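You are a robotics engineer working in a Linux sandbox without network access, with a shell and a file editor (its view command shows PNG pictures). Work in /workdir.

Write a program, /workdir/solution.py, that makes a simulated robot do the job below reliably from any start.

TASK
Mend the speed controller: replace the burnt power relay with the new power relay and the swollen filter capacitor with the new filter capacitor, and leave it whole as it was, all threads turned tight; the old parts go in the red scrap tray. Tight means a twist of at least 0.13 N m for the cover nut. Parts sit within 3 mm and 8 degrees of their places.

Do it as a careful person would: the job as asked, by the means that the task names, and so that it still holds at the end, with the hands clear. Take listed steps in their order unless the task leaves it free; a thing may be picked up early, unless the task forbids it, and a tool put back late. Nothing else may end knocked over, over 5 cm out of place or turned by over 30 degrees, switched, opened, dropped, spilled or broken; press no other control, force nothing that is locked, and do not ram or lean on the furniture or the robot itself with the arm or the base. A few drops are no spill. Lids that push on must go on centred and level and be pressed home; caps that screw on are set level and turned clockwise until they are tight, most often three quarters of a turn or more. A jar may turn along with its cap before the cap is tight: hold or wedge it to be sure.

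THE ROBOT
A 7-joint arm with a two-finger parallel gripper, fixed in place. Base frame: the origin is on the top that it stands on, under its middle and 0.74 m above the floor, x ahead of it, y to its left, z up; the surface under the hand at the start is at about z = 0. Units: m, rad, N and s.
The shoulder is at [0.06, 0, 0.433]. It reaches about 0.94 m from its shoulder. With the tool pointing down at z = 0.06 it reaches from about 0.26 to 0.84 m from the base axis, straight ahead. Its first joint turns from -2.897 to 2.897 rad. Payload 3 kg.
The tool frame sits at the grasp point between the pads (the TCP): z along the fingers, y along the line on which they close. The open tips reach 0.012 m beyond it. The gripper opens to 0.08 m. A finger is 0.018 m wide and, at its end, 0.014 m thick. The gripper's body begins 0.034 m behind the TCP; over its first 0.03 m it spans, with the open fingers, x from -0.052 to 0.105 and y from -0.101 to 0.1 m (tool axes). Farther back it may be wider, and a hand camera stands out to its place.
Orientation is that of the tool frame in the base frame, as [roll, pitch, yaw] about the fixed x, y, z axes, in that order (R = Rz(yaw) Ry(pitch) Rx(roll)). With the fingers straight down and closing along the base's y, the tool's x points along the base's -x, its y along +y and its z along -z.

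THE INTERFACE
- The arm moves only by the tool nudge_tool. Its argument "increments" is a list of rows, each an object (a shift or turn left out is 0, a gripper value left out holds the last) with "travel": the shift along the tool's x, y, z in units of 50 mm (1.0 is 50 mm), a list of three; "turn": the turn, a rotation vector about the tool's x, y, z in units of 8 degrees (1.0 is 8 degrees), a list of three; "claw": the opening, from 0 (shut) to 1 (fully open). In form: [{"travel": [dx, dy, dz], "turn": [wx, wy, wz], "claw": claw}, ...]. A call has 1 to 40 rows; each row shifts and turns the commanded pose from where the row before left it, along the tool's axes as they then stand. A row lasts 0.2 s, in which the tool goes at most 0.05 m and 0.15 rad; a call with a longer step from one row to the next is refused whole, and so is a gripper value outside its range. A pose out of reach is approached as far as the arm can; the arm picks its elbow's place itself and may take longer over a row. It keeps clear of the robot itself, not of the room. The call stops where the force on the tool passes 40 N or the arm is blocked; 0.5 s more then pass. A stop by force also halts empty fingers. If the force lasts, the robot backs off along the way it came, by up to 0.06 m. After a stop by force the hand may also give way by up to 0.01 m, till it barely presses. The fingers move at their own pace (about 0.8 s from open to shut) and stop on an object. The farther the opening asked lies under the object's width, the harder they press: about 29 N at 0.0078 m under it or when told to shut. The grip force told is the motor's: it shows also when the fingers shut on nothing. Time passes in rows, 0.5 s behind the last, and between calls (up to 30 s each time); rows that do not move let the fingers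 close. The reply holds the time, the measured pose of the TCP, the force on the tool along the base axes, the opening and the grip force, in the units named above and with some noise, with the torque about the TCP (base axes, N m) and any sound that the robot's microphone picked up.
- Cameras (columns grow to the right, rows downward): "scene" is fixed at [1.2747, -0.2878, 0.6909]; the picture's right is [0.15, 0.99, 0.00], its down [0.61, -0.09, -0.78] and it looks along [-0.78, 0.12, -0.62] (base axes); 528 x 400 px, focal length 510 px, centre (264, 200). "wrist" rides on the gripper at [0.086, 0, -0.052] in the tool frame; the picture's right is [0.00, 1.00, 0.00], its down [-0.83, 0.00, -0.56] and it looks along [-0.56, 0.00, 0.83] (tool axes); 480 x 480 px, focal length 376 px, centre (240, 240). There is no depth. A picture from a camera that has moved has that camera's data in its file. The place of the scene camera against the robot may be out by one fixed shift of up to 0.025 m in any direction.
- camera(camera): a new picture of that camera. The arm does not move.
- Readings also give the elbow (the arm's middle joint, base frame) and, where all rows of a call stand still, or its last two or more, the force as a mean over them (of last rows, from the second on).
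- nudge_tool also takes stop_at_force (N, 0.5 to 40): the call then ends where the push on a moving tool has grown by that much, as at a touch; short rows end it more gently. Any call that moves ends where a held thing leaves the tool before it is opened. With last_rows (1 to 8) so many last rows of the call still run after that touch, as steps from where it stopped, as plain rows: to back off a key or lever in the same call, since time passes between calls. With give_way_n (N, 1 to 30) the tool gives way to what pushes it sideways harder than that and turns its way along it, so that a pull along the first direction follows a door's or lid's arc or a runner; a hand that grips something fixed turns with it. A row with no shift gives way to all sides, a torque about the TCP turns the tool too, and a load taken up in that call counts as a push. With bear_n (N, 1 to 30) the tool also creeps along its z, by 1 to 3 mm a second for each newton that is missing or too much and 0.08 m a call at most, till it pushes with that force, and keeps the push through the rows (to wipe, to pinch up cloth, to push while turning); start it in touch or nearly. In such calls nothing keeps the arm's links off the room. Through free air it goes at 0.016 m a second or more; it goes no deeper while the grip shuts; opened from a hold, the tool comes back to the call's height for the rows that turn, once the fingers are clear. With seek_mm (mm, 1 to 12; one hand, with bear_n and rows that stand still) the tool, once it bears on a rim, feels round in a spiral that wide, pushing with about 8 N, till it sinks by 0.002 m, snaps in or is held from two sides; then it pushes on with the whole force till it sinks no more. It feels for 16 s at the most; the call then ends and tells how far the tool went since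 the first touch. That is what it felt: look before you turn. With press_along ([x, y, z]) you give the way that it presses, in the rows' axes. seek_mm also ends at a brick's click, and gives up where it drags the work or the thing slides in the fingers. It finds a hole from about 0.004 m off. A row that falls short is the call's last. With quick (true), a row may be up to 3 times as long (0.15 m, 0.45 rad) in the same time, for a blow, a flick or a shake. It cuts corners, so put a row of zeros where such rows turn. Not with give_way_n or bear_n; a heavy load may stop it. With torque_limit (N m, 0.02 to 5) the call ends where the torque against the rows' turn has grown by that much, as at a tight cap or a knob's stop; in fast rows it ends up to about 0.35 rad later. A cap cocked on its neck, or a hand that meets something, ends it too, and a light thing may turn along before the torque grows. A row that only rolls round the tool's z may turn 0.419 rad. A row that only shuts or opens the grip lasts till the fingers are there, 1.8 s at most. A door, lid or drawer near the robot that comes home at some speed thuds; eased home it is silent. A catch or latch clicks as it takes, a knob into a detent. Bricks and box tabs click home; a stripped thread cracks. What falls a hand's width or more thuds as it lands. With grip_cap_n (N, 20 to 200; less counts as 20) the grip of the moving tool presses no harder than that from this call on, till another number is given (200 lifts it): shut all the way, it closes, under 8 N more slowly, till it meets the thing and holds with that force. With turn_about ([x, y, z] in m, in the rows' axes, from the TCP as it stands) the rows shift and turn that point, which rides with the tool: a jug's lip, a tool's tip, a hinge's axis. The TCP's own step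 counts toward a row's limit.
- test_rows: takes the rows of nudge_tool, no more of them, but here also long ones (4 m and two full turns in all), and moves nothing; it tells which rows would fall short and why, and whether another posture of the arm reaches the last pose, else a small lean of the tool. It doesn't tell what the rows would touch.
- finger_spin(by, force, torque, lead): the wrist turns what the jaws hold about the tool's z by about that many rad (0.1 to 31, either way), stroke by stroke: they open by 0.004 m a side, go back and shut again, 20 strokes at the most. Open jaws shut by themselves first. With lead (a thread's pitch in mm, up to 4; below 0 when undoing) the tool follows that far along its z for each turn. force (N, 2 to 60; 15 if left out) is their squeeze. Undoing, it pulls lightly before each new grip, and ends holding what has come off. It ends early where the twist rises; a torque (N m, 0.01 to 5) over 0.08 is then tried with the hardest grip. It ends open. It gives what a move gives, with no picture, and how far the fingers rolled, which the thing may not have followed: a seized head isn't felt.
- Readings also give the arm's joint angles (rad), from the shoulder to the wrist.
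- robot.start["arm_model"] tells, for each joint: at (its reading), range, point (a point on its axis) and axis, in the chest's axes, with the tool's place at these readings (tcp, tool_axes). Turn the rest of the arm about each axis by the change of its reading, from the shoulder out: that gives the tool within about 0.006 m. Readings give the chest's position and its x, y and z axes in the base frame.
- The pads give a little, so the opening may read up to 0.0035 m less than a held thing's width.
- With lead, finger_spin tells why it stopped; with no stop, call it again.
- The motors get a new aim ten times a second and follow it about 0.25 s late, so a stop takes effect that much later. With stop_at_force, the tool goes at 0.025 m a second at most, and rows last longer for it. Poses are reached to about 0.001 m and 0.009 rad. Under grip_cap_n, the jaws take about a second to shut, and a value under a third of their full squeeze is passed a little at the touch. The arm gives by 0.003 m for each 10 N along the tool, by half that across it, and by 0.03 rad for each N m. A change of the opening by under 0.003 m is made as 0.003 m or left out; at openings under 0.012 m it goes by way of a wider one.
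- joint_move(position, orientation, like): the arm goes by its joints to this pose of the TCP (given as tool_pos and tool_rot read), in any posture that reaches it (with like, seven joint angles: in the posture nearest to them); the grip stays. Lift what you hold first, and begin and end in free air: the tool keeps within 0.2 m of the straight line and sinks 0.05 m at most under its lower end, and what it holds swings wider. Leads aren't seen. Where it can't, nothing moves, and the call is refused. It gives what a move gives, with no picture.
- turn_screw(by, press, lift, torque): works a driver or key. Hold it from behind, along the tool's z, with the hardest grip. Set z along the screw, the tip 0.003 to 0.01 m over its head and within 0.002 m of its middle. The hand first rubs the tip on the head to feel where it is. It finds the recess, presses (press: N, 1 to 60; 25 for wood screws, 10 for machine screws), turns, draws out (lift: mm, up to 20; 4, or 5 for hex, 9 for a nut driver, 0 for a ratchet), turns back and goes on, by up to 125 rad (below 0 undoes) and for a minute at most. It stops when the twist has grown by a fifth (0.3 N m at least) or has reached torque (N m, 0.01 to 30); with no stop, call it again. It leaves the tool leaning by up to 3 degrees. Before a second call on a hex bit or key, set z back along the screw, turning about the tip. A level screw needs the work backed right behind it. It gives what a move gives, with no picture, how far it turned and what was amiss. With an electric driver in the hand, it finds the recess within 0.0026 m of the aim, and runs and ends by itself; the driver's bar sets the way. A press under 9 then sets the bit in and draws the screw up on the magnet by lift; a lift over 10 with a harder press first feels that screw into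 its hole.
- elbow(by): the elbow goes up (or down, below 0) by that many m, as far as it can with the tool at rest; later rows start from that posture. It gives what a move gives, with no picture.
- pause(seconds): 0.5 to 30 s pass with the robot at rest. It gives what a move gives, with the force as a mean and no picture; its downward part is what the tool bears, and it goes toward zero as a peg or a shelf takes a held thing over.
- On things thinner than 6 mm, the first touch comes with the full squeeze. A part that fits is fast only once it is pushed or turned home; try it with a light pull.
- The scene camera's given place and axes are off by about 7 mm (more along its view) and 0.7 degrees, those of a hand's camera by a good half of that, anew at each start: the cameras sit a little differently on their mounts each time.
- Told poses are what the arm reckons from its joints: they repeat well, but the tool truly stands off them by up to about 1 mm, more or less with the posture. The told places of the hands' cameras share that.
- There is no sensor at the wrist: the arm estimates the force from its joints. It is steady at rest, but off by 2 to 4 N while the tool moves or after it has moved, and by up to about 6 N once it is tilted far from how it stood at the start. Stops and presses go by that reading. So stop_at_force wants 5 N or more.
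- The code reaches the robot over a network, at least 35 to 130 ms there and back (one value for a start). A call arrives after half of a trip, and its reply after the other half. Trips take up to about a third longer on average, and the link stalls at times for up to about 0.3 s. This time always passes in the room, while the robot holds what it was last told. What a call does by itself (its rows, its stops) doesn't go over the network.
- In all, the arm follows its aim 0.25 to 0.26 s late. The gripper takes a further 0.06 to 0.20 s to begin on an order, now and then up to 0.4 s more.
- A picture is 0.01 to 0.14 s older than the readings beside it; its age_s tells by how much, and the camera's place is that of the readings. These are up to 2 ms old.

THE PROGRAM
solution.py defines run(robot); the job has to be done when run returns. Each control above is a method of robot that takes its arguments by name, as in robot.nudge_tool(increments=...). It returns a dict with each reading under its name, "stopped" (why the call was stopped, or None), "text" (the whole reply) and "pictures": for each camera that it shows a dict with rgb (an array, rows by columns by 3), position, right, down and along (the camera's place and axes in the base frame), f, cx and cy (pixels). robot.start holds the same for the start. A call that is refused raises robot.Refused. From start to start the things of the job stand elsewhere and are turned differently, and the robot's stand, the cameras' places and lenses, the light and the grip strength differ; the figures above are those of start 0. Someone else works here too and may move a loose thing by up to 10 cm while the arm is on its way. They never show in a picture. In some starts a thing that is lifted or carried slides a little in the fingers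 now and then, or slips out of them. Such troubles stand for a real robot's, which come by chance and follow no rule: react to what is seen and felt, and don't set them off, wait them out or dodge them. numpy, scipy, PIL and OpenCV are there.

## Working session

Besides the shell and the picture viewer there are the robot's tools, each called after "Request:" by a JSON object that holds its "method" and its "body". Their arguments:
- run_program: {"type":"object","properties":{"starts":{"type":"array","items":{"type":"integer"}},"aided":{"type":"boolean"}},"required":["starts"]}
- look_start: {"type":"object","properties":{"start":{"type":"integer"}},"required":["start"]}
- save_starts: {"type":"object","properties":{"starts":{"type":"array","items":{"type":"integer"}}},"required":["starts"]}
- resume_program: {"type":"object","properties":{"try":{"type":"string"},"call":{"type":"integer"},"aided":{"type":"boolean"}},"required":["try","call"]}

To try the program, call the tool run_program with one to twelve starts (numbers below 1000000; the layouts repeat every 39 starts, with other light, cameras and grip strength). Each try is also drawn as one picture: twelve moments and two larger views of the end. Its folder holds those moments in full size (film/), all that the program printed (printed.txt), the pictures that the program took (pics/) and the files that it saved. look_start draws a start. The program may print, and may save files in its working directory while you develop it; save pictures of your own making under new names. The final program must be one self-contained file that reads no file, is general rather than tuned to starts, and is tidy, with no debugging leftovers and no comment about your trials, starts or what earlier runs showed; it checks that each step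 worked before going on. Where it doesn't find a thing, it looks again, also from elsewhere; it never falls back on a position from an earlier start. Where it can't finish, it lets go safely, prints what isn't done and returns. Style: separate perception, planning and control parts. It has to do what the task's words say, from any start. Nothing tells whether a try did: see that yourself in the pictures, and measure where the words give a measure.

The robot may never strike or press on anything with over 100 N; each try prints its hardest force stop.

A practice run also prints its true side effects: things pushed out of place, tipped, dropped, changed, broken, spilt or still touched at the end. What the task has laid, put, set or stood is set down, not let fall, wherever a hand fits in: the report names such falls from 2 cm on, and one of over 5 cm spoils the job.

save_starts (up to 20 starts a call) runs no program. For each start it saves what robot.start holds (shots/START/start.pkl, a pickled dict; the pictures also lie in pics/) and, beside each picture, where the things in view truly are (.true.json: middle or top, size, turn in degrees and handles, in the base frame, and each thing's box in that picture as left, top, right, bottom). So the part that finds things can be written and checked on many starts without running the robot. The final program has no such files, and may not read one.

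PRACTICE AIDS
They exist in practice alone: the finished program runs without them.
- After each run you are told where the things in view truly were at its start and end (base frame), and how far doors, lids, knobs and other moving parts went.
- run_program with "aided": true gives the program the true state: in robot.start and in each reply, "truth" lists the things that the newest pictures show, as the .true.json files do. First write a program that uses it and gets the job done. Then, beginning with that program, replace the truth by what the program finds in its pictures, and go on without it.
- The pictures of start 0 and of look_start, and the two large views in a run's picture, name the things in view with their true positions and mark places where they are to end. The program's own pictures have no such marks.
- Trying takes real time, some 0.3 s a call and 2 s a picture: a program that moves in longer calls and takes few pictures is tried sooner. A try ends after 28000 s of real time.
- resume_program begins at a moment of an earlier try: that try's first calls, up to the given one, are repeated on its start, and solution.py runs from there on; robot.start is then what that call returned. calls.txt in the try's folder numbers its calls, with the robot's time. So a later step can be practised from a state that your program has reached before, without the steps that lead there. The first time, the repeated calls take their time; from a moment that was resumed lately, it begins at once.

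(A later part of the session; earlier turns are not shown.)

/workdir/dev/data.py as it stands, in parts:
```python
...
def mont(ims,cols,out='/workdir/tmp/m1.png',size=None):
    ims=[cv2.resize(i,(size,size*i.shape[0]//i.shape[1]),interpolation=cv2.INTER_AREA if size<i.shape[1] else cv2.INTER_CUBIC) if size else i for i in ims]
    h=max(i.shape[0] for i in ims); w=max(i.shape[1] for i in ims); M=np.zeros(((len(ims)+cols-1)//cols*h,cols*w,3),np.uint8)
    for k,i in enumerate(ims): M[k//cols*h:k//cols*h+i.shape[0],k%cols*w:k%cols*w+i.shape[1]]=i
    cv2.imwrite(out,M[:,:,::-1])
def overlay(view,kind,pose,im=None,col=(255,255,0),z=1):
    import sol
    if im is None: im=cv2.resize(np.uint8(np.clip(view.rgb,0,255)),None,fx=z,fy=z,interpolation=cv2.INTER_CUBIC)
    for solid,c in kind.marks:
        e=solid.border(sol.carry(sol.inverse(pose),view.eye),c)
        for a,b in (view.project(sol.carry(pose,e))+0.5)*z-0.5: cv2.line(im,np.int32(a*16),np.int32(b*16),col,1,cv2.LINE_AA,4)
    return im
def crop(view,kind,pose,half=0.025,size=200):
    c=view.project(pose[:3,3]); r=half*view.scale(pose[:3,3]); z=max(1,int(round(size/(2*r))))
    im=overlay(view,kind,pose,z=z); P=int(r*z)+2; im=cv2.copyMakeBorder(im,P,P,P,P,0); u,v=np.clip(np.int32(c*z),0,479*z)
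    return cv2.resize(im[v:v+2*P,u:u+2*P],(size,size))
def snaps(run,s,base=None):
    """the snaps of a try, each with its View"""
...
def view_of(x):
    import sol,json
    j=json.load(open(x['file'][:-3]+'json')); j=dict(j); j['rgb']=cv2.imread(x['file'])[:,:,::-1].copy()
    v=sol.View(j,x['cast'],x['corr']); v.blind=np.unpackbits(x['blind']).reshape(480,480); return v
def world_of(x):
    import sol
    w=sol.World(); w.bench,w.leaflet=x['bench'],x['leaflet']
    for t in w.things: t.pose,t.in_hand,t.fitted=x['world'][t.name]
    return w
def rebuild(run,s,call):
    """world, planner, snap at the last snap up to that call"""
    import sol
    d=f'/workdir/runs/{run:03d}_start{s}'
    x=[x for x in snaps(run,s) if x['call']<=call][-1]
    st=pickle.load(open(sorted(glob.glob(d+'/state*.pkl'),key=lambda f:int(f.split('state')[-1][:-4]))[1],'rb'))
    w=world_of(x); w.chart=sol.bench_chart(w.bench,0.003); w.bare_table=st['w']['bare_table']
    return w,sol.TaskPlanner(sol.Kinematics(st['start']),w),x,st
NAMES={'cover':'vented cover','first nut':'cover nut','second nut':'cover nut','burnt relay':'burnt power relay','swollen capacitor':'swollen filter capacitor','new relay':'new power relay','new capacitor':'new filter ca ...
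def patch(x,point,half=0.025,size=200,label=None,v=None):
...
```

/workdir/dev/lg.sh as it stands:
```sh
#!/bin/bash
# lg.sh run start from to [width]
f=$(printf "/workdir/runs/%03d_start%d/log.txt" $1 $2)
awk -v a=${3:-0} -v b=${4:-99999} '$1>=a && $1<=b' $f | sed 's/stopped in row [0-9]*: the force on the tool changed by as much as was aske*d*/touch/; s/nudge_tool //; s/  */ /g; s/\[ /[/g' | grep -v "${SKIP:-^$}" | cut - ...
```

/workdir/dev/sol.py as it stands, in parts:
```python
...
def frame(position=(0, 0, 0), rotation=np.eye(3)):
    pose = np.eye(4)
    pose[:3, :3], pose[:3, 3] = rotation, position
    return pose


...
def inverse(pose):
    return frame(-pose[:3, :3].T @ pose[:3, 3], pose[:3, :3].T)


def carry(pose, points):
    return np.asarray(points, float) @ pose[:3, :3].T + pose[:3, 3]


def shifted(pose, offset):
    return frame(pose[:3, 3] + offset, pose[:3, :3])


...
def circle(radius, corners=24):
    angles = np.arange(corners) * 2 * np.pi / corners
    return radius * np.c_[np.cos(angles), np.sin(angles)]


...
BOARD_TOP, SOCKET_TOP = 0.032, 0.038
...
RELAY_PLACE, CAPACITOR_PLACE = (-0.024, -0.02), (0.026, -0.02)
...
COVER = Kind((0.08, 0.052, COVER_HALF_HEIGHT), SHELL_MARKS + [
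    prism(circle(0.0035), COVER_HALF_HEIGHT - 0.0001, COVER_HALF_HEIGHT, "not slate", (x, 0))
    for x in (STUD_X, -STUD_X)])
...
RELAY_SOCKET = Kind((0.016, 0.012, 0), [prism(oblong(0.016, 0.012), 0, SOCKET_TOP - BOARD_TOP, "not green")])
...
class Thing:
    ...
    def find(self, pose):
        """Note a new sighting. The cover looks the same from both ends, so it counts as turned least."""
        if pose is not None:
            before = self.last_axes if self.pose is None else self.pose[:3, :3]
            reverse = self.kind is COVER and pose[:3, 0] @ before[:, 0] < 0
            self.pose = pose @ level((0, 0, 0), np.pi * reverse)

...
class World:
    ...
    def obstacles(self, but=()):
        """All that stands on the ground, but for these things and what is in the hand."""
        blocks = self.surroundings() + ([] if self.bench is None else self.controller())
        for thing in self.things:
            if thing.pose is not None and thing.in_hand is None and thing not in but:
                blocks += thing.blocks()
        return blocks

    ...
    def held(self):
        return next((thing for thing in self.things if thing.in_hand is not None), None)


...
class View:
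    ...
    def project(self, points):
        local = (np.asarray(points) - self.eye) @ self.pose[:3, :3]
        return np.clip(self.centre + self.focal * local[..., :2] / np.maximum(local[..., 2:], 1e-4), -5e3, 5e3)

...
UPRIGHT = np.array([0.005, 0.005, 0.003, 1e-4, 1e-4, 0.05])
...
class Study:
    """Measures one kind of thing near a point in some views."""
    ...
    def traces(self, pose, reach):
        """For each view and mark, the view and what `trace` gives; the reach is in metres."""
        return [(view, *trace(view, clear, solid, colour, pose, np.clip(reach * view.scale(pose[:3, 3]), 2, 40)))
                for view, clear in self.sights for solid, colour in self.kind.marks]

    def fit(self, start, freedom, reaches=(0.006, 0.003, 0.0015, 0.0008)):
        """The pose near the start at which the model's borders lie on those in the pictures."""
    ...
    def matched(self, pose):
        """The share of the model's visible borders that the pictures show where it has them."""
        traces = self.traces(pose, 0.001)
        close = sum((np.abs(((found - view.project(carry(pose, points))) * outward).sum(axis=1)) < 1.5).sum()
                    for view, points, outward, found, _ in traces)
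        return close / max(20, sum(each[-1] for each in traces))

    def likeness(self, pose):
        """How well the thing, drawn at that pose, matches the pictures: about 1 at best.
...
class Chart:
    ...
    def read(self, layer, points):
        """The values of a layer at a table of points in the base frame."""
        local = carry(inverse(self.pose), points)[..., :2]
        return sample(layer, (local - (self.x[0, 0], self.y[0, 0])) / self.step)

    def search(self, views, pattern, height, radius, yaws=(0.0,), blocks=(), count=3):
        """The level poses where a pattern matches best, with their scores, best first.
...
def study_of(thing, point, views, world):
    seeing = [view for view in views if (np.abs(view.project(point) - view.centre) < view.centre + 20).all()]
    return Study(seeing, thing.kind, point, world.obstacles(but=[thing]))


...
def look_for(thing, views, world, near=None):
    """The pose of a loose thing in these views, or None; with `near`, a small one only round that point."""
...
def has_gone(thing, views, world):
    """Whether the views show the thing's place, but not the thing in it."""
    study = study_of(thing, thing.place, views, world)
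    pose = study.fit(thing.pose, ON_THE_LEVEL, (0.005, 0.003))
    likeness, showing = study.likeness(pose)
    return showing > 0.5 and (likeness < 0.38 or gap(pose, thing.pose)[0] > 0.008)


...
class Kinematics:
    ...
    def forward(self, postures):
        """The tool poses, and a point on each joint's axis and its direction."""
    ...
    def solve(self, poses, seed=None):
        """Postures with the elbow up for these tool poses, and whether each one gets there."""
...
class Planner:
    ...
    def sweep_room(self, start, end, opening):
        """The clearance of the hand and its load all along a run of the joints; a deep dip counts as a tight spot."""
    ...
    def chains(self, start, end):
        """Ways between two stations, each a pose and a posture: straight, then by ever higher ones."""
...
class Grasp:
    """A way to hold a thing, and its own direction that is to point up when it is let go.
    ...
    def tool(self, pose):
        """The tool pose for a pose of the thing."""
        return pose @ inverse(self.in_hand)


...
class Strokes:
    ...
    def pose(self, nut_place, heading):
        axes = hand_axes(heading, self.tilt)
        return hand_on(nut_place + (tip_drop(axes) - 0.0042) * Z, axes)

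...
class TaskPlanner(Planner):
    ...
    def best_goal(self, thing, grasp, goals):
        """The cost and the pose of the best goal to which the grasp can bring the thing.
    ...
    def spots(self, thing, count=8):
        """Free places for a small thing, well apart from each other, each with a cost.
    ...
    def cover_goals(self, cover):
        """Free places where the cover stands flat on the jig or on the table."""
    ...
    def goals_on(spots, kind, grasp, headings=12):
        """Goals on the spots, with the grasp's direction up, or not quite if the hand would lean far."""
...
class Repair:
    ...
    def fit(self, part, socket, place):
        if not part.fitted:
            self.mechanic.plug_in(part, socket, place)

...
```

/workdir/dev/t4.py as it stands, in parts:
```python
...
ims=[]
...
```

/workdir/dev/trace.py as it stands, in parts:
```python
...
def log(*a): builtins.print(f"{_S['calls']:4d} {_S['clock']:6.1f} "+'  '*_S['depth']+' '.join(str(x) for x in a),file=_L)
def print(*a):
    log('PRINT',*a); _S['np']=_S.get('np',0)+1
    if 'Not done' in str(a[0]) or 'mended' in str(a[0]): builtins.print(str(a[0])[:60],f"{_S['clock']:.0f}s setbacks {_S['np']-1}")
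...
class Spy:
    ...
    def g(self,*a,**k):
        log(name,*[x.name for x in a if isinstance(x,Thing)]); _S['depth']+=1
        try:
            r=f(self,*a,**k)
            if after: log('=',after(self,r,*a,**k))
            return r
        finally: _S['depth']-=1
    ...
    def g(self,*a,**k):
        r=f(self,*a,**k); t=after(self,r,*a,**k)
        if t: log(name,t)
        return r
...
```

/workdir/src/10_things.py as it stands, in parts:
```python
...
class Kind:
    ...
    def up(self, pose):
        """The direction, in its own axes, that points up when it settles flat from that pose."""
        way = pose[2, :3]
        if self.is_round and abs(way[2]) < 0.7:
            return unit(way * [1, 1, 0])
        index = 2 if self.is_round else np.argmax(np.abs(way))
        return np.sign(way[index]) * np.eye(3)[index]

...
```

View /workdir/runs/027_start9/film.png

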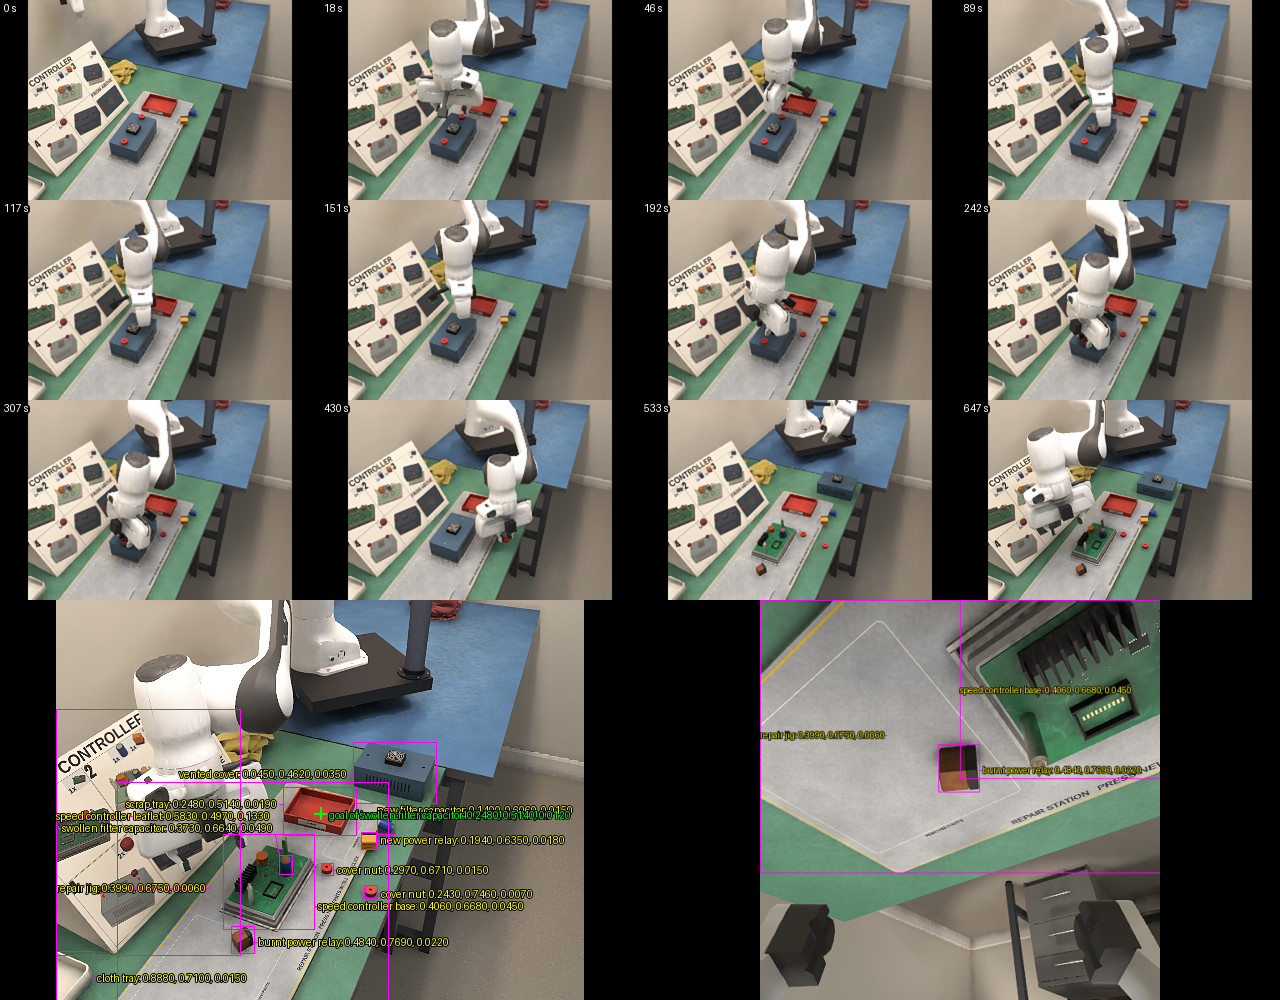

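```bash
cd /workdir && SKIP='stroke\|take_stock' dev/lg.sh 27 35 748 806 170; echo ...; SKIP='stroke\|take_stock' dev/lg.sh 27 35 1058 1085 170; echo; SKIP='stroke' dev/lg.sh 27 15 214 245 170
```

```text
 749 1105.1 measure_load [-0.2 0.3 8.2] pitch-0.9 m0.83 first nut [139.6 -90. 48.6] up1 yaw135 err[1. 1.4 -0.4] t0
 750 1107.7 INJECT first nut [70.5 -11.4 136.1] up0 yaw54
 752 1110.6 PRINT tighten the first nut: the first nut slipped out of the fingers
 752 1110.6 let_go
 755 1113.8 start_nut first nut
 755 1113.8 take_upright first nut
 755 1113.8 inspect first nut
 774 1138.0 = first nut [71.4 -14.1 82.5] up0 yaw135 err[1. 1.1 -0.5] t0
 774 1138.0 pick first nut
 778 1144.1 recheck first nut [71.4 -14.2 82.5] up0 yaw135 err[0.9 1.2 -0.5] t0 m0.96
 781 1149.3 lower left -0.3 off[0.1 0.4] F[-1.3, -1.2, -0.7]
 782 1150.5 grip o0.0206 f43.8 tilt0 askew0 planned[0.4 0.4 8.3]
 785 1153.1 measure_load [-1.2 0.4 8.8] pitch-0.1 m0.84 first nut [71.3 -15.6 116. ] up0 yaw135 err[-1.1 1.2 -1. ] t0
 791 1165.4 measure_fixture [64.2 -0.3 81.5] up0 yaw0 moved [-0.4 0.1 -1.5] m0.92
 793 1166.4 measure_load [-0.9 0.4 8.6] pitch-0.5 m0.86 first nut [63.7 0.4 148.1] up1 yaw169 err[-1.3 0.3 -0.9] t0
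 796 1171.5 lower left -0.5 off[-0.3 -0. ] F[-2.1, 0.1, -0.3]
 798 1174.4 ! touch F [-1.5, 0.1, -1.0] z 0.0968 o 0.0206
 798 1174.4 lower left 0.2 off[-0.1 0.6] F[-1.5, 0.1, -1.0]
 799 1175.6 ! stopped in row 1: the force on the tool passed its limit at 40 N (the F [-2.9, -1.6, -2.8] z 0.0951 o 0.0206
 799 1175.6 ! REFUSED row 1 steps farther than a row can; nothing moved 
 799 1175.6 PRINT tighten the first nut: a move was refused (row 1 steps farther than a row can; nothing moved)
 799 1175.6 let_go
 803 1179.4 measure_load [-1.3 0.4 9.8] pitch-0.9 m0.88 first nut [66.8 -1.2 150.4] up0 yaw169 err[-1.7 0.2 -0.6] t0
 803 1179.4 put_down
 804 1181.2 INJECT first nut [107.7 -43.2 107.8] up0 yaw-158
 806 1184.0 PRINT tighten the first nut: the first nut slipped out of the fingers
 806 1184.0 let_go
...
1060 1587.8 INJECT second nut [-65.3 -0. 147.5] up0 yaw174
1061 1589.2 ! thud F [0.1, 0.2, -0.9] z 0.1552 o 0.0276
1062 1590.8 PRINT tighten the second nut: the second nut slipped out of the fingers
1062 1590.8 let_go
1065 1593.9 start_nut second nut
1065 1593.9 take_upright second nut
1065 1593.9 inspect second nut
1084 1617.6 = second nut [-162.2 36.1 14.5] up180 yaw135 err[1.5 1. -0.5] t180
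1084 1617.6 lay_better second nut
1084 1617.6 PRINT tighten the second nut: the hand finds no way to move the second nut
1084 1617.6 let_go

 215 362.1 measure_load [2. 0.9 41.1] pitch-6.4 m0.58 cover [1.6 0.2 119.8] up2 yaw0 err[-1.8 -1.7 0.8] t0
 215 362.1 put_down
 216 363.6 INJECT cover [92.6 -50. 88. ] up7 yaw23
 218 367.4 PRINT take off the cover: the cover slipped out of the fingers
 218 367.4 let_go
 231 381.4 take_stock cover [76.6 -44.3 62. ] up37 yaw20 err[0.8 -1. -0.4] t38 | scrap tray [190. 35.3 19. ] up0 yaw-0 err[0.6 -0.1 -0. ] t0 | first nut [60.3 -169.9 6.5]
 231 381.4 inspect cover
 240 396.6 PRINT take off the cover: the cover is not where it was
 240 396.6 let_go
```

```bash
cd /workdir && SKIP='stroke\|take_stock' dev/lg.sh 27 2 500 530 170; SKIP='stroke\|take_stock' dev/lg.sh 27 2 625 700 170 | head -40
```

```text
 501 752.8 measure_load [0.4 0.3 10.7] pitch0.7 m0.53 new capacitor [26.8 -21. 57.2] up0 yaw20 err[-0.9 -0.6 0.2] t1
 501 752.8 lower left -0.8 off[-1.4 0.1] F[-0.5, 1.5, -1.4]
 505 757.7 ! touch F [-1.4, -0.2, -0.8] z 0.0628 o 0.0211
 506 759.0 ! touch F [-1.3, -0.4, -0.6] z 0.0628 o 0.0211
 506 759.0 lower left 4.1 off[0. 0.] F[-1.3, -0.4, -0.6]
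 509 760.6 measure_load [2. 0.2 9.4] pitch2.3 m0.54 new capacitor [26.8 -19.3 59.1] up2 yaw20 err[-1.9 -2.3 1.1] t0
 510 761.8 lower left 0.2 off[-0.5 0.3] F[0.6, 1.0, -2.3]
 516 768.9 ! touch F [1.2, 1.6, -0.8] z 0.0641 o 0.0211
 517 770.4 ! touch F [1.2, 2.3, -0.3] z 0.0641 o 0.0211
 517 770.4 lower left 6.8 off[0.6 0.2] F[1.2, 2.3, -0.3]
 520 772.0 measure_load [2.9 0.3 8.7] pitch3.4 m0.63 new capacitor [26.4 -21.2 58.2] up1 yaw20 err[-2.5 -2.4 2.2] t2
 521 773.0 lower left -0.8 off[-0.2 0.3] F[0.9, 1.2, -1.4]
 524 776.5 ! touch F [0.4, 1.8, 0.9] z 0.064 o 0.0211
 525 778.0 ! touch F [0.2, 1.4, 0.4] z 0.064 o 0.0211
 525 778.0 lower left 7.6 off[0.4 -0.1] F[0.2, 1.4, 0.4]
 528 779.6 measure_load [3.8 0.3 7.9] pitch4.4 m0.63 new capacitor [27.4 -21.2 58.7] up1 yaw20 err[-2.5 -3.4 2.7] t3
 529 780.6 lower left -0.3 off[-0.2 -0.5] F[0.8, 2.9, -2.0]
 625 873.3 ! touch F [-1.1, 1.4, -0.7] z 0.0633 o 0.0211
 627 875.4 ! touch F [-2.1, 1.4, -0.3] z 0.0633 o 0.0211
 628 876.7 ! touch F [-1.7, 1.8, -0.2] z 0.0632 o 0.0211
 628 876.7 lower left 8.4 off[-0.4 -0.1] F[-1.7, 1.8, -0.2]
 631 878.3 measure_load [3.9 0.4 7.4] pitch5.5 m0.65 new capacitor [25.8 -18.9 57.6] up0 yaw20 err[-2.9 -2.7 2.6] t5
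 631 878.3 lower left -0.4 off[-1. -0.7] F[0.3, 1.6, -1.5]
 637 885.6 ! touch F [1.4, 2.9, -1.1] z 0.0637 o 0.0211
 638 887.2 ! touch F [1.6, 2.6, -1.9] z 0.0637 o 0.0211
 638 887.2 lower left 8.7 off[0.2 -0.2] F[1.6, 2.6, -1.9]
 641 888.8 measure_load [3.7 0.4 7.6] pitch5.3 m0.63 new capacitor [24.5 -19.6 57.8] up0 yaw20 err[-2.6 -3. 2.8] t4
 641 888.8 PRINT fit the new capacitor: the new capacitor does not go in
 641 888.8 let_go
 645 892.8 measure_load [3.4 0.4 7.8] pitch5.3 m0.65 new capacitor [24.3 -20. 132.5] up0 yaw20 err[-2.4 -2.5 2.5] t4
 645 892.8 put_down
 648 895.7 measure_load [2.8 0.5 8.2] pitch4.8 m0.61 new capacitor [239.3 -90.4 57.3] up1 yaw0 err[-2.3 -0.9 2.3] t4
 650 899.1 ! touch F [0.5, 0.5, -1.1] z 0.0337 o 0.0211
 651 900.3 ! touch F [0.6, 1.0, -1.7] z 0.0337 o 0.0211
 651 900.3 lower left 2.7 off[-0.3 -0.1] F[0.6, 1.0, -1.7]
 652 901.5 release [236.7 -91.6 33.6] up175 yaw30
 653 902.9 plug_in new capacitor
 653 902.9 take_upright new capacitor
 653 902.9 inspect new capacitor
 663 914.9 = new capacitor [238.4 -91.5 23. ] up0 yaw-180 err[-0.4 0.2 -0. ] t0
 663 914.9 worn False
 663 914.9 pick new capacitor
 667 919.2 recheck new capacitor [238. -91.9 23. ] up0 yaw-180 err[0. 0.6 -0. ] t0 m0.89
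 670 924.4 lower left 0.4 off[0.2 0.5] F[0.3, 2.4, -0.6]
 671 925.8 grip o0.0211 f23.6 tilt-0 askew0 planned[-0.4 0.4 10.8]
 674 928.6 measure_load [-0.2 0.4 11. ] pitch0.2 m0.69 new capacitor [237.5 -91.2 57.5] up0 yaw-180 err[0.5 -0.1 -0.5] t0
 680 935.5 measure_fixture [26. -21.2 33. ] up0 yaw-0 moved [-0. 1.2 1. ] m0.63
 682 936.4 measure_load [-0.6 0.5 11.4] pitch-0.2 m0.61 new capacitor [25.5 -20.3 106.6] up0 yaw20 err[-0.6 -0.2 -0.4] t0
 685 941.2 lower left -0.4 off[-0.1 0.2] F[0.5, 2.8, -1.9]
 688 945.1 ! touch F [1.4, 0.0, -0.9] z 0.0614 o 0.0211
 689 946.4 lower left -0.7 off[0.2 -0.1] F[0.6, 0.4, 0.7]
 690 947.6 release [26.2 -20.2 57.9] up180 yaw50
 693 953.1 ! touch F [-2.0, 1.5, 0.8] z 0.0754 o 0.0
 695 956.9 ! touch snap F [-0.5, 1.1, 0.5] z 0.0744 o 0.0
 697 959.5 STEP put the cover back
```

```bash
cd /workdir && SKIP='stroke\|take_stock' dev/lg.sh 27 2 470 501 170 | tail -14; cd dev; cat > t17.py <<'EOF'
from data import *
from sol import *
S=snaps(27,2); ims=[]
for c in (485,493,501,509,528,674,682,641):
    i=min(range(len(S)),key=lambda i:abs(S[i]['call']-c)); x=S[i]; v=view_of(x); w=world_of(S[i+1]); t=w.new_capacitor
    if t.in_hand is None: continue
    ims.append(crop(v,t.kind,x['tool']@t.in_hand,0.028,300)); cv2.putText(ims[-1],str(x['call']),(2,12),0,0.5,(255,255,0),1)
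mont(ims,4)
EOF
python3 t17.py
```

```text
 472 719.2 worn False
 472 719.2 pick new capacitor
 476 724.1 recheck new capacitor [238.4 -92.4 23. ] up0 yaw-180 err[0.6 1.2 -0. ] t0 m0.87
 479 729.4 lower left 0.0 off[-0.3 0.3] F[0.4, 1.4, -1.4]
 480 730.8 grip o0.0211 f23.3 tilt-0 askew0 planned[-0. 0.5 10.6]
 483 733.4 measure_load [-0.4 0.5 11.3] pitch-0.2 m0.73 new capacitor [238.7 -92. 57.1] up0 yaw-180 err[0.3 -1.2 -0.9] t1
 489 740.3 measure_fixture [26.5 -20.9 33. ] up0 yaw-0 moved [-0.5 0.9 1. ] m0.64
 491 741.3 measure_load [0.7 0.4 10.4] pitch1.1 m0.59 new capacitor [26.5 -18.6 107.9] up1 yaw20 err[-1.6 -1. -0.1] t0
 494 746.2 lower left 0.4 off[-0. -0.1] F[0.5, -0.8, -1.5]
 497 749.9 ! touch F [-1.3, 2.4, -2.0] z 0.0623 o 0.0211
 498 751.2 ! touch F [-1.3, 2.9, -2.4] z 0.0623 o 0.0211
 498 751.2 lower left 3.9 off[-0.4 0.1] F[-1.3, 2.9, -2.4]
 501 752.8 measure_load [0.4 0.3 10.7] pitch0.7 m0.53 new capacitor [26.8 -21. 57.2] up0 yaw20 err[-0.9 -0.6 0.2] t1
 501 752.8 lower left -0.8 off[-1.4 0.1] F[-0.5, 1.5, -1.4]
```

View /workdir/tmp/m1.png

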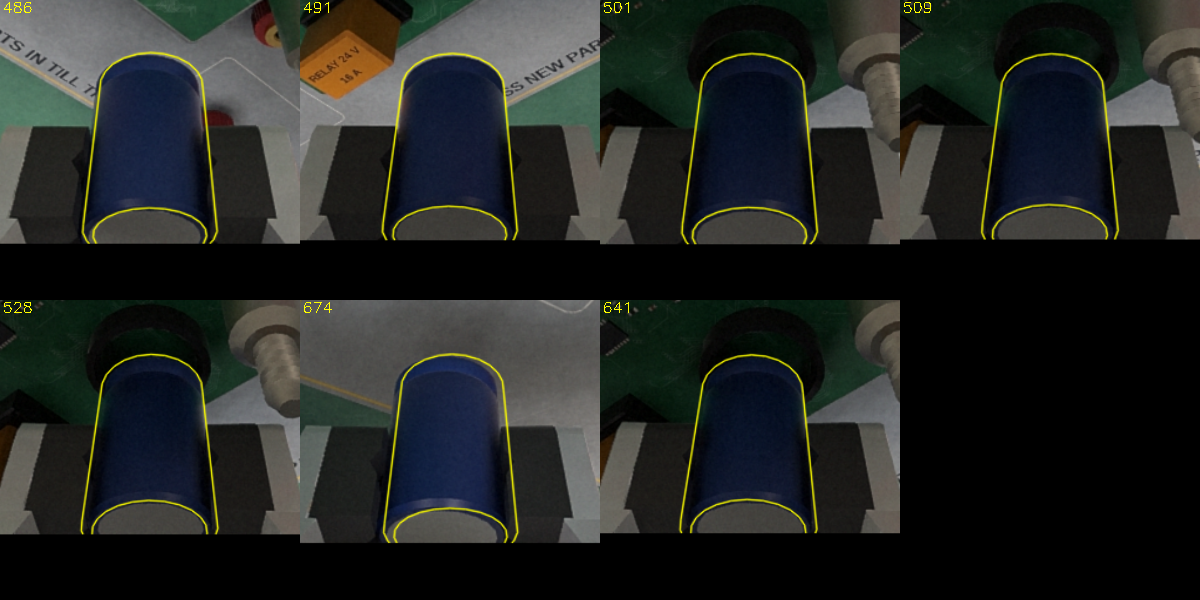

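```bash
cd /workdir && cat > dev/ins.py <<'EOF'
import sys,re,glob,numpy as np
from collections import defaultdict
R=defaultdict(list)
for run in sys.argv[1:]:
  for d in sorted(glob.glob(f'/workdir/runs/{int(run):03d}_start*'),key=lambda d:int(d.split('start')[-1])):
    L=open(d+'/log.txt').read().split('\n'); planned=None
    for i,l in enumerate(L):
        m=re.search(r'grip .*planned\[(.*?)\]',l)
        if m: planned=np.array(m.group(1).split(),float)
        m=re.search(r'measure_load \[(.*?)\] pitch(\S+) m(\S+) (\w+ ?\w*) \[.*err\[(.*?)\]',l)
        if m and planned is not None and ('measure_fixture' in L[i-1] or (m.group(4).strip()=='cover' and 'measure_load' in L[i-1])):
            left=[]
            for k in L[i+1:i+60]:
                if 'release' in k or 'PRINT' in k or 'tighten' in k: break
                q=re.search(r'lower left (\S+)',k)
                if q: left.append(float(q.group(1)))
            R[m.group(4).split()[-1]].append((f'{run}/{d.split("start")[-1]}',np.array(m.group(1).split(),float)-planned,np.array(m.group(5).split(),float),float(m.group(3)),left[1::2]))
np.set_printoptions(precision=1,suppress=True)
for k,v in R.items():
    D=np.array([x[1] for x in v]); E=np.array([x[2] for x in v]); ok=np.abs(D).max(axis=1)<3
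    print(k,len(v),'shift mean',D[ok].mean(0),'sd',D[ok].std(0),'err mean',E.mean(0),'sd',E.std(0),'m min',min(x[3] for x in v))
    for x in v:
        if len(x[4])!=1 or np.abs(x[1]).max()>=3: print('   ',x[0],x[1],x[2],x[3],x[4][:6])
EOF
python3 dev/ins.py 22 26 27
```

```text
relay 28 shift mean [0.1 0.1 0.3] sd [0.7 0.6 0.5] err mean [ 0.2 -0.2 -0.5] sd [0.9 0.8 0.4] m min 0.86
    22/16 [-0.4  0.9  0.5] [ 0.2 -0.9 -0.7] 0.97 [5.1, 6.1, 5.8, 5.7, 5.4, 1.5]
    22/17 [-0.2  0.1  0.4] [ 0.3 -1.1 -0.2] 0.91 [5.0, 6.0, 6.0, 6.0, 5.6, 1.4]
    22/18 [ 0.2 -1.1 -0.9] [ 0.5  0.4 -0.6] 0.94 [4.6, 5.6, 4.3, 1.6]
    22/19 [0.1 0.4 0.7] [ 0.7  0.4 -1.3] 0.96 [4.0, 5.3, 5.2, 4.9, 4.3, 0.8]
    22/22 [ 1.   1.2 -0.4] [-1.5 -0.3 -0. ] 0.97 [5.5, 6.3, 6.5, 6.0, 5.0, 1.8]
    26/15 [0.2 1.1 0.6] [ 0.8 -1.7 -0.6] 0.9 [5.6, 6.1, 6.4, 6.2, 5.1, 4.8]
    26/23 [-0.3 -0.5  0.1] [ 0.2 -0.4 -0.5] 0.91 [5.0, 5.4, 5.3, 1.7]
    26/24 [0.4 0.7 0.2] [ 1.1 -0.  -0. ] 0.94 [5.0, 5.5, 5.9, 5.9, 5.1, 1.7]
    26/27 [ 0.6 -0.4  0.5] [-1.2  0.4 -0.2] 0.95 [4.7, 5.5, 5.1, 4.7, 1.2]
    26/28 [0.7 0.  0.5] [ 0.9  0.3 -0.3] 0.95 [5.0, 1.4]
    26/29 [0.  0.5 0.3] [-0.4 -1.7 -0.6] 0.93 [6.0, 5.6, 6.5, 6.3, 6.4, 5.5]
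    26/30 [0.9 0.5 0.5] [-0.2  0.1 -0.7] 0.86 [5.3, 6.1, 5.9, 4.8, 1.4]
    27/2 [-0.1  0.2  0.7] [ 1.2 -0.2 -0.7] 0.97 [5.3, 4.9, 6.1, 6.3, 6.4, 5.6]
    27/4 [-0.2  0.6  0.3] [ 0.3  0.3 -0.3] 0.91 [5.1, 4.7, 5.3, 2.4]
    27/33 [ 1.8 -0.5  0.9] [ 1.7 -0.2 -1. ] 0.96 [5.0, 5.2, 6.0, 6.3, 6.4, 5.8]
    27/34 [0.2 0.7 0.2] [-1.3 -0.7 -0.4] 0.87 [5.3, 5.7, 6.1, 1.4]
    27/35 [0.6 0.5 0.2] [ 0.6 -0.2 -0.3] 0.96 [6.3, 6.5, 6.8, 6.3, 5.5, 1.4]
    27/36 [ 0.6  0.3 -0.8] [-0.4  1.  -0.2] 0.95 [6.0, 6.4, 6.3, 5.2, 1.9]
capacitor 28 shift mean [-0.3  0.1  0.7] sd [0.8 0.6 0.4] err mean [-0.1  0.2 -0.7] sd [0.7 0.7 0.4] m min 0.5
    22/17 [0.5 0.8 0.8] [-0.4  0.2 -1.1] 0.71 [3.5, 4.1, 3.9, 4.1, 2.7]
    26/21 [-1.9  0.8  0.5] [-0.4  1.3 -0.1] 0.64 [3.5, 4.3, 3.7, 2.9]
    27/2 [ 0.7 -0.1 -0.2] [-1.6 -1.  -0.1] 0.59 [3.9, 4.1, 6.8, 7.6, 8.6, 8.2]
    27/35 [-0.1  0.   0.3] [-0.2  1.4 -0.3] 0.54 [3.5, 4.5, 4.1, 3.2, -0.2]
cover 28 shift mean [-1.2  0.1 -0.2] sd [0.7 0.5 0.4] err mean [-0.1  0.1 -0.2] sd [0.8 0.9 0.4] m min 0.63
    22/16 [-0.5  0.5  5. ] [ 0.3  0.2 -0.2] 0.73 [0.2]
    26/25 [-0.2 -0.2  3.5] [ 1.1  0.3 -0.4] 0.73 [0.4]
    27/2 [-1.3  0.5  3.2] [-1.8 -0.6 -0.9] 0.75 [0.5]
    27/35 [-2.3  0.4 -0.2] [-0.4 -0.8  0.2] 0.74 [11.0, 9.5, 9.5, 1.0]
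nut 52 shift mean [-0.7  0.   0.6] sd [0.7 0.6 0.4] err mean [-0.3  0.2 -0.8] sd [0.7 0.7 0.4] m min 0.78
```

```bash
cd /workdir && cat > dev/ins2.py <<'EOF'
import sys,re,glob,numpy as np
np.set_printoptions(precision=1,suppress=True)
V=lambda s:np.array(s.split(),float)
from collections import defaultdict
A=defaultdict(list)
for run in sys.argv[1:]:
  for d in sorted(glob.glob(f'/workdir/runs/{int(run):03d}_start*'),key=lambda d:int(d.split('start')[-1])):
    L=open(d+'/log.txt').read().split('\n')
    for i,l in enumerate(L):
        m=re.search(r'measure_load \[(.*?)\] pitch(\S+) m(\S+) new (\w+) \[(.*?)\] up(\d+) yaw(\S+)',l)
        if m and 'measure_fixture' in L[i-1]:
            f=re.search(r'measure_fixture \[(.*?)\] up\d+ yaw(\S+)',L[i-1]); n=0; ih=V(m.group(1))
            for k in L[i+1:i+200]:
                n+='lower left' in k
                if 'PRINT' in k: break
                q=re.search(r'release \[(.*?)\] up(\d+) yaw(\S+)',k)
                if q:
                    yaw=np.radians(float(q.group(3))); up=float(q.group(2))
                    if up<178: break
                    x=np.array([np.cos(yaw),np.sin(yaw)]); y=np.array([np.sin(yaw),-np.cos(yaw)])
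                    e=V(q.group(1))[:2]+ih[0]*x+ih[1]*y-V(f.group(1))[:2]
                    A[m.group(4)].append(np.r_[e,e@x,e@y])
                    if m.group(4)=='relay': print(run,d.split('start')[-1],'tries',n//2,'yaw',q.group(3),'bench',e,'tool',np.array([e@x,e@y]),'socket',V(f.group(1))[:2]-(-24,-20),f.group(2))
                    break
for k,v in A.items(): print(k,np.mean(v,0),np.std(v,0))
EOF
python3 dev/ins2.py 22 26 27
```

```text
22 14 tries 1 yaw -1 bench [-0.1 -0.4] tool [-0.1  0.4] socket [0.5 0.5] -0
22 16 tries 6 yaw 90 bench [0.8 0.1] tool [0.1 0.8] socket [-0.1 -0.8] 0
22 17 tries 6 yaw 90 bench [ 1.6 -0.1] tool [-0.1  1.6] socket [-0.2 -0.6] -0
22 18 tries 4 yaw 180 bench [ 0.8 -0.9] tool [-0.8 -0.9] socket [-0.3  0.7] 0
22 19 tries 6 yaw -180 bench [0.5 0.6] tool [-0.5  0.6] socket [-1.  -0.9] 0
22 22 tries 6 yaw 0 bench [ 0.6 -0.1] tool [0.6 0.1] socket [-0.5 -0.6] -0
26 12 tries 1 yaw -180 bench [-0.7 -0.4] tool [ 0.7 -0.4] socket [0.8 0.7] 0
26 15 tries 14 yaw -179 bench [2.2 1.4] tool [-2.2  1.4] socket [-0.6 -0.7] 0
26 20 tries 1 yaw -180 bench [-0.2 -0.1] tool [ 0.2 -0.1] socket [1.2 0.4] -0
26 23 tries 4 yaw 89 bench [1.4 0.1] tool [0.1 1.4] socket [-0.5  0.6] -0
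26 24 tries 6 yaw 179 bench [0.5 0.7] tool [-0.5  0.7] socket [-0.5  0.2] -0
26 25 tries 1 yaw 179 bench [0.3 0.2] tool [-0.3  0.2] socket [0.8 0.3] -0
26 26 tries 1 yaw 90 bench [-0.6  0.1] tool [ 0.1 -0.6] socket [0.4 0.6] -0
26 27 tries 5 yaw 0 bench [1.5 0.4] tool [ 1.5 -0.4] socket [ 0.6 -0.2] -0
26 28 tries 2 yaw 180 bench [-1.6  0.3] tool [1.6 0.3] socket [ 0.6 -0.5] 0
26 29 tries 16 yaw 90 bench [-0.4  2.1] tool [ 2.1 -0.4] socket [ 0.5 -0.8] -0
26 30 tries 5 yaw -1 bench [ 1. -0.] tool [ 1. -0.] socket [-0.3 -0.6] -0
27 2 tries 7 yaw -179 bench [-0.4  1. ] tool [0.4 1. ] socket [ 0.5 -0.9] -0
27 4 tries 4 yaw -179 bench [ 0.9 -1.3] tool [-0.9 -1.3] socket [-0.3  0. ] 0
27 32 tries 1 yaw 0 bench [-0.7  0. ] tool [-0.7  0. ] socket [0.5 0.1] -0
27 35 tries 6 yaw 89 bench [ 0.8 -0.8] tool [-0.8  0.8] socket [-0.7  0.4] -0
27 37 tries 1 yaw 179 bench [ 0.2 -0.6] tool [-0.2 -0.6] socket [0.7 0.4] -0
27 38 tries 1 yaw 0 bench [ 0.2 -0.1] tool [0.2 0.1] socket [-0.4  0.5] -0
capacitor [ 0.  -0.2 -0.1  0.1] [0.4 0.4 0.4 0.4]
relay [0.4 0.1 0.1 0.2] [0.9 0.7 0.9 0.7]
```

```bash
cd /workdir && cat > dev/ins3.py <<'EOF'
import sys,re,glob,numpy as np
np.set_printoptions(precision=2,suppress=True)
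V=lambda s:np.array(s.split(),float)
from collections import defaultdict
A=defaultdict(list)
for run in sys.argv[1:]:
  for d in sorted(glob.glob(f'/workdir/runs/{int(run):03d}_start*'),key=lambda d:int(d.split('start')[-1])):
    L=open(d+'/log.txt').read().split('\n'); old={}
    for i,l in enumerate(L):
        m=re.search(r'recheck (burnt|swollen) (\w+) \[(.*?)\]',l)
        if m: old.setdefault(m.group(2),V(m.group(3))[:2])
        m=re.search(r'measure_load \[(.*?)\] pitch(\S+) m(\S+) new (\w+) \[(.*?)\] up(\d+) yaw(\S+)',l)
        if m and 'measure_fixture' in L[i-1]:
            f=re.search(r'measure_fixture \[(.*?)\] up\d+ yaw(\S+)',L[i-1]); n=0; ih=V(m.group(1))
            for k in L[i+1:i+200]:
                n+='lower left' in k
                if 'PRINT' in k: break
                q=re.search(r'release \[(.*?)\] up(\d+) yaw(\S+)',k)
                if q:
                    yaw=np.radians(float(q.group(3))); up=float(q.group(2))
                    if up<178: break
                    x=np.array([np.cos(yaw),np.sin(yaw)]); y=np.array([np.sin(yaw),-np.cos(yaw)])
                    fin=V(q.group(1))[:2]+ih[0]*x+ih[1]*y; s=V(f.group(1))[:2]; o=old[m.group(4)]; nom=np.array((-24,-20) if m.group(4)=='relay' else (26,-20))
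                    A[m.group(4)].append([fin-s,fin-o,fin-nom,fin-(s+o)/2,s-o])
                    break
for k,v in A.items(): print(k,'\n',np.c_[np.mean(v,0),np.std(v,0)])
EOF
python3 dev/ins3.py 22 26 27; cd dev; cat > t17.py <<'EOF'
from data import *
from sol import *
ims=[]
for s in (15,29,27,12):
    S=snaps(26,s); G=[x for x in S if 'measure_fixture' in x['by'] and 'plug_in' in x['by']][:2]; w=world_of(G[-1]); pose=w.bench@frame((*RELAY_PLACE,BOARD_TOP)); views=[view_of(x) for x in G]
    st=Study(views,RELAY_SOCKET,pose[:3,3],[b for b in w.obstacles() if b.top>pose[2,3]+0.001]); f=st.fit(pose,UPRIGHT,(0.005,0.003,0.0015,0.0008))
    for v,(_,pts,out,found,_) in zip(views,st.traces(f,0.001)):
        c=v.project(f[:3,3]); z=3; im=cv2.resize(np.uint8(np.clip(v.rgb*1.8,0,255)),None,fx=z,fy=z,interpolation=cv2.INTER_CUBIC); im=overlay(v,RELAY_SOCKET,f,im,z=z)
        for p in found: cv2.circle(im,np.int32((p+0.5)*z),1,(255,0,0),-1)
        im=cv2.copyMakeBorder(im,200,200,200,200,0); u,vv=np.int32(c*z); ims.append(cv2.resize(im[vv:vv+400,u:u+400],(320,320)))
mont(ims,4)
EOF
python3 t17.py
```

```text
capacitor 
 [[ 0.01 -0.2   0.43  0.41]
 [-0.24 -0.44  0.49  0.41]
 [ 0.02 -0.33  0.5   0.65]
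 [-0.11 -0.32  0.44  0.4 ]
 [-0.25 -0.24  0.25  0.22]]
relay 
 [[ 0.37  0.1   0.87  0.73]
 [ 0.28  0.06  1.1   0.63]
 [ 0.45  0.04  0.7   0.61]
 [ 0.33  0.08  0.97  0.67]
 [-0.1  -0.03  0.41  0.25]]
```

View /workdir/tmp/m1.png

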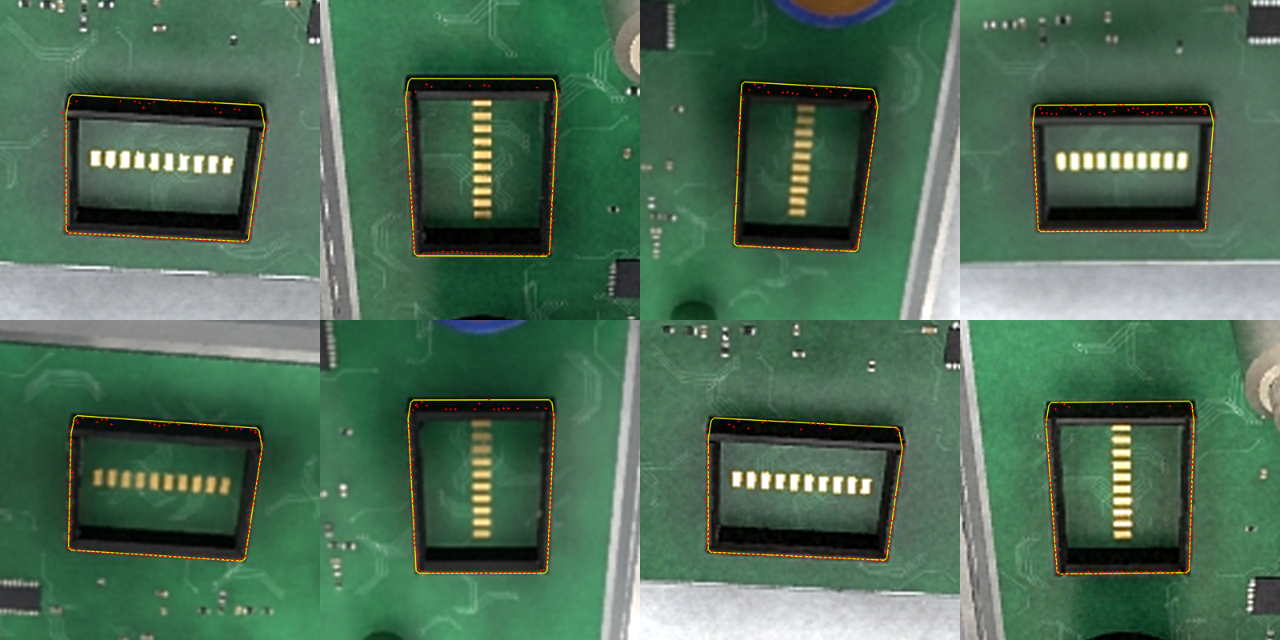

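```bash
cd /workdir/dev; cat > t16.py <<'EOF'
from data import *
from sol import *
np.set_printoptions(precision=1,suppress=True)
S=[x for x in snaps(27,15) if 232<=x['call']<=240]; views=[view_of(x) for x in S]; w=world_of(S[0]); t=w.cover
tr=[q for x in S for q in x['truth'] if q['name']=='vented cover'][0]; ims=[]
for n in (1,2,3):
    p=look_for(t,views[:n],w); print(n,None if p is None else ((carry(p,0.007*Z)-tr['centre'])*1000,np.degrees(np.arccos(p[2,2])))); t.find(p)
for v in views:
    st=study_of(t,t.place,[v],w); print(st.matched(t.pose),st.likeness(t.pose),has_gone(t,[v],w)); ims.append(overlay(v,COVER,t.pose))
mont(ims,3,size=400)
EOF
python3 t16.py; cat > t18.py <<'EOF'
from data import *
from sol import *
np.set_printoptions(precision=2,suppress=True,linewidth=200)
import sys
run,s,call=map(int,sys.argv[1:4])
w,pl,x,st=rebuild(run,s,call); S=snaps(run,s); nx=[y for y in S if y['call']>x['call']][0]
print(x['call'],x['q'],w.held().name,(inverse(w.bench)@x['tool'])[:3,3])
t=w.held(); g=Grasp(t.in_hand,0.04 if t.kind is COVER else 0.022,Z)
t.pose=x['tool']@t.in_hand
goals=pl.cover_goals(t) if t.kind is COVER else pl.goals_on(pl.spots(t),t.kind,g)
c,goal=pl.best_goal(t,g,goals); tool=shifted(g.tool(goal),0.035*Z); (end,),_=pl.kinematics.solve([tool]); print('goal',(inverse(w.bench)@goal)[:3,3],end)
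for chain in pl.chains((pl.kinematics.forward(x['q'][None])[0][0],x['q']),(tool,end)):
    print([round(c[0][2,3],3).item() for c in chain],np.array([pl.sweep_room(a[1],b[1],x['opening']).min()*1000 for a,b in zip(chain,chain[1:])]))
EOF
python3 t18.py 27 4 175
```

```text
1 (array([ 1. , -1. ,  0.2]), np.float64(37.60099656995514))
2 (array([ 0.9, -0.7, -0.1]), np.float64(38.06438968529405))
3 (array([ 0.9, -0.6, -0. ]), np.float64(38.07879578422304))
0.8613445378151261 (np.float32(0.9758618), np.float32(0.9957317)) False
0.6451612903225806 (np.float32(0.0), np.float32(1.0115161)) True
0.6432432432432432 (np.float32(0.0), np.float32(1.0115072)) True
175 [ 0.56  0.64  0.03  1.89 -0.03  0.61 -0.18] cover [ 0.   -0.    0.16]
goal [0.36 0.07 0.03] [ 0.14  0.35  0.    2.88 -0.   -0.09 -2.22]
[0.161, 0.105] [-15.01]
[0.161, 0.13, 0.105] [-4.74  7.37]
[0.161, 0.155, 0.105] [-4.07 -4.07]
[0.161, 0.18, 0.18, 0.105] [  8.11 -11.31 -11.31]
[0.161, 0.18, 0.18, 0.18, 0.105] [  8.11  26.48 -11.31 -11.31]
[0.161, 0.205, 0.18, 0.105] [  8.11 -11.31 -11.31]
[0.161, 0.205, 0.205, 0.18, 0.105] [  8.11  30.   -11.31 -11.31]
[0.161, 0.245, 0.18, 0.105] [  8.11 -11.31 -11.31]
[0.161, 0.245, 0.245, 0.18, 0.105] [  8.11  30.   -11.31 -11.31]
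[0.161, 0.295, 0.295, 0.105] [ 8.11 -3.46 -3.46]
[0.161, 0.295, 0.295, 0.295, 0.105] [ 8.11 30.   -3.46 -3.46]
[0.161, 0.355, 0.355, 0.105] [ 8.11 17.92  5.4 ]
[0.161, 0.355, 0.355, 0.355, 0.105] [ 8.11 30.   17.92  5.4 ]
[0.161, 0.425, 0.425, 0.105] [ 8.11 30.   14.25]
[0.161, 0.425, 0.425, 0.425, 0.105] [ 8.11 30.   30.   14.25]
```

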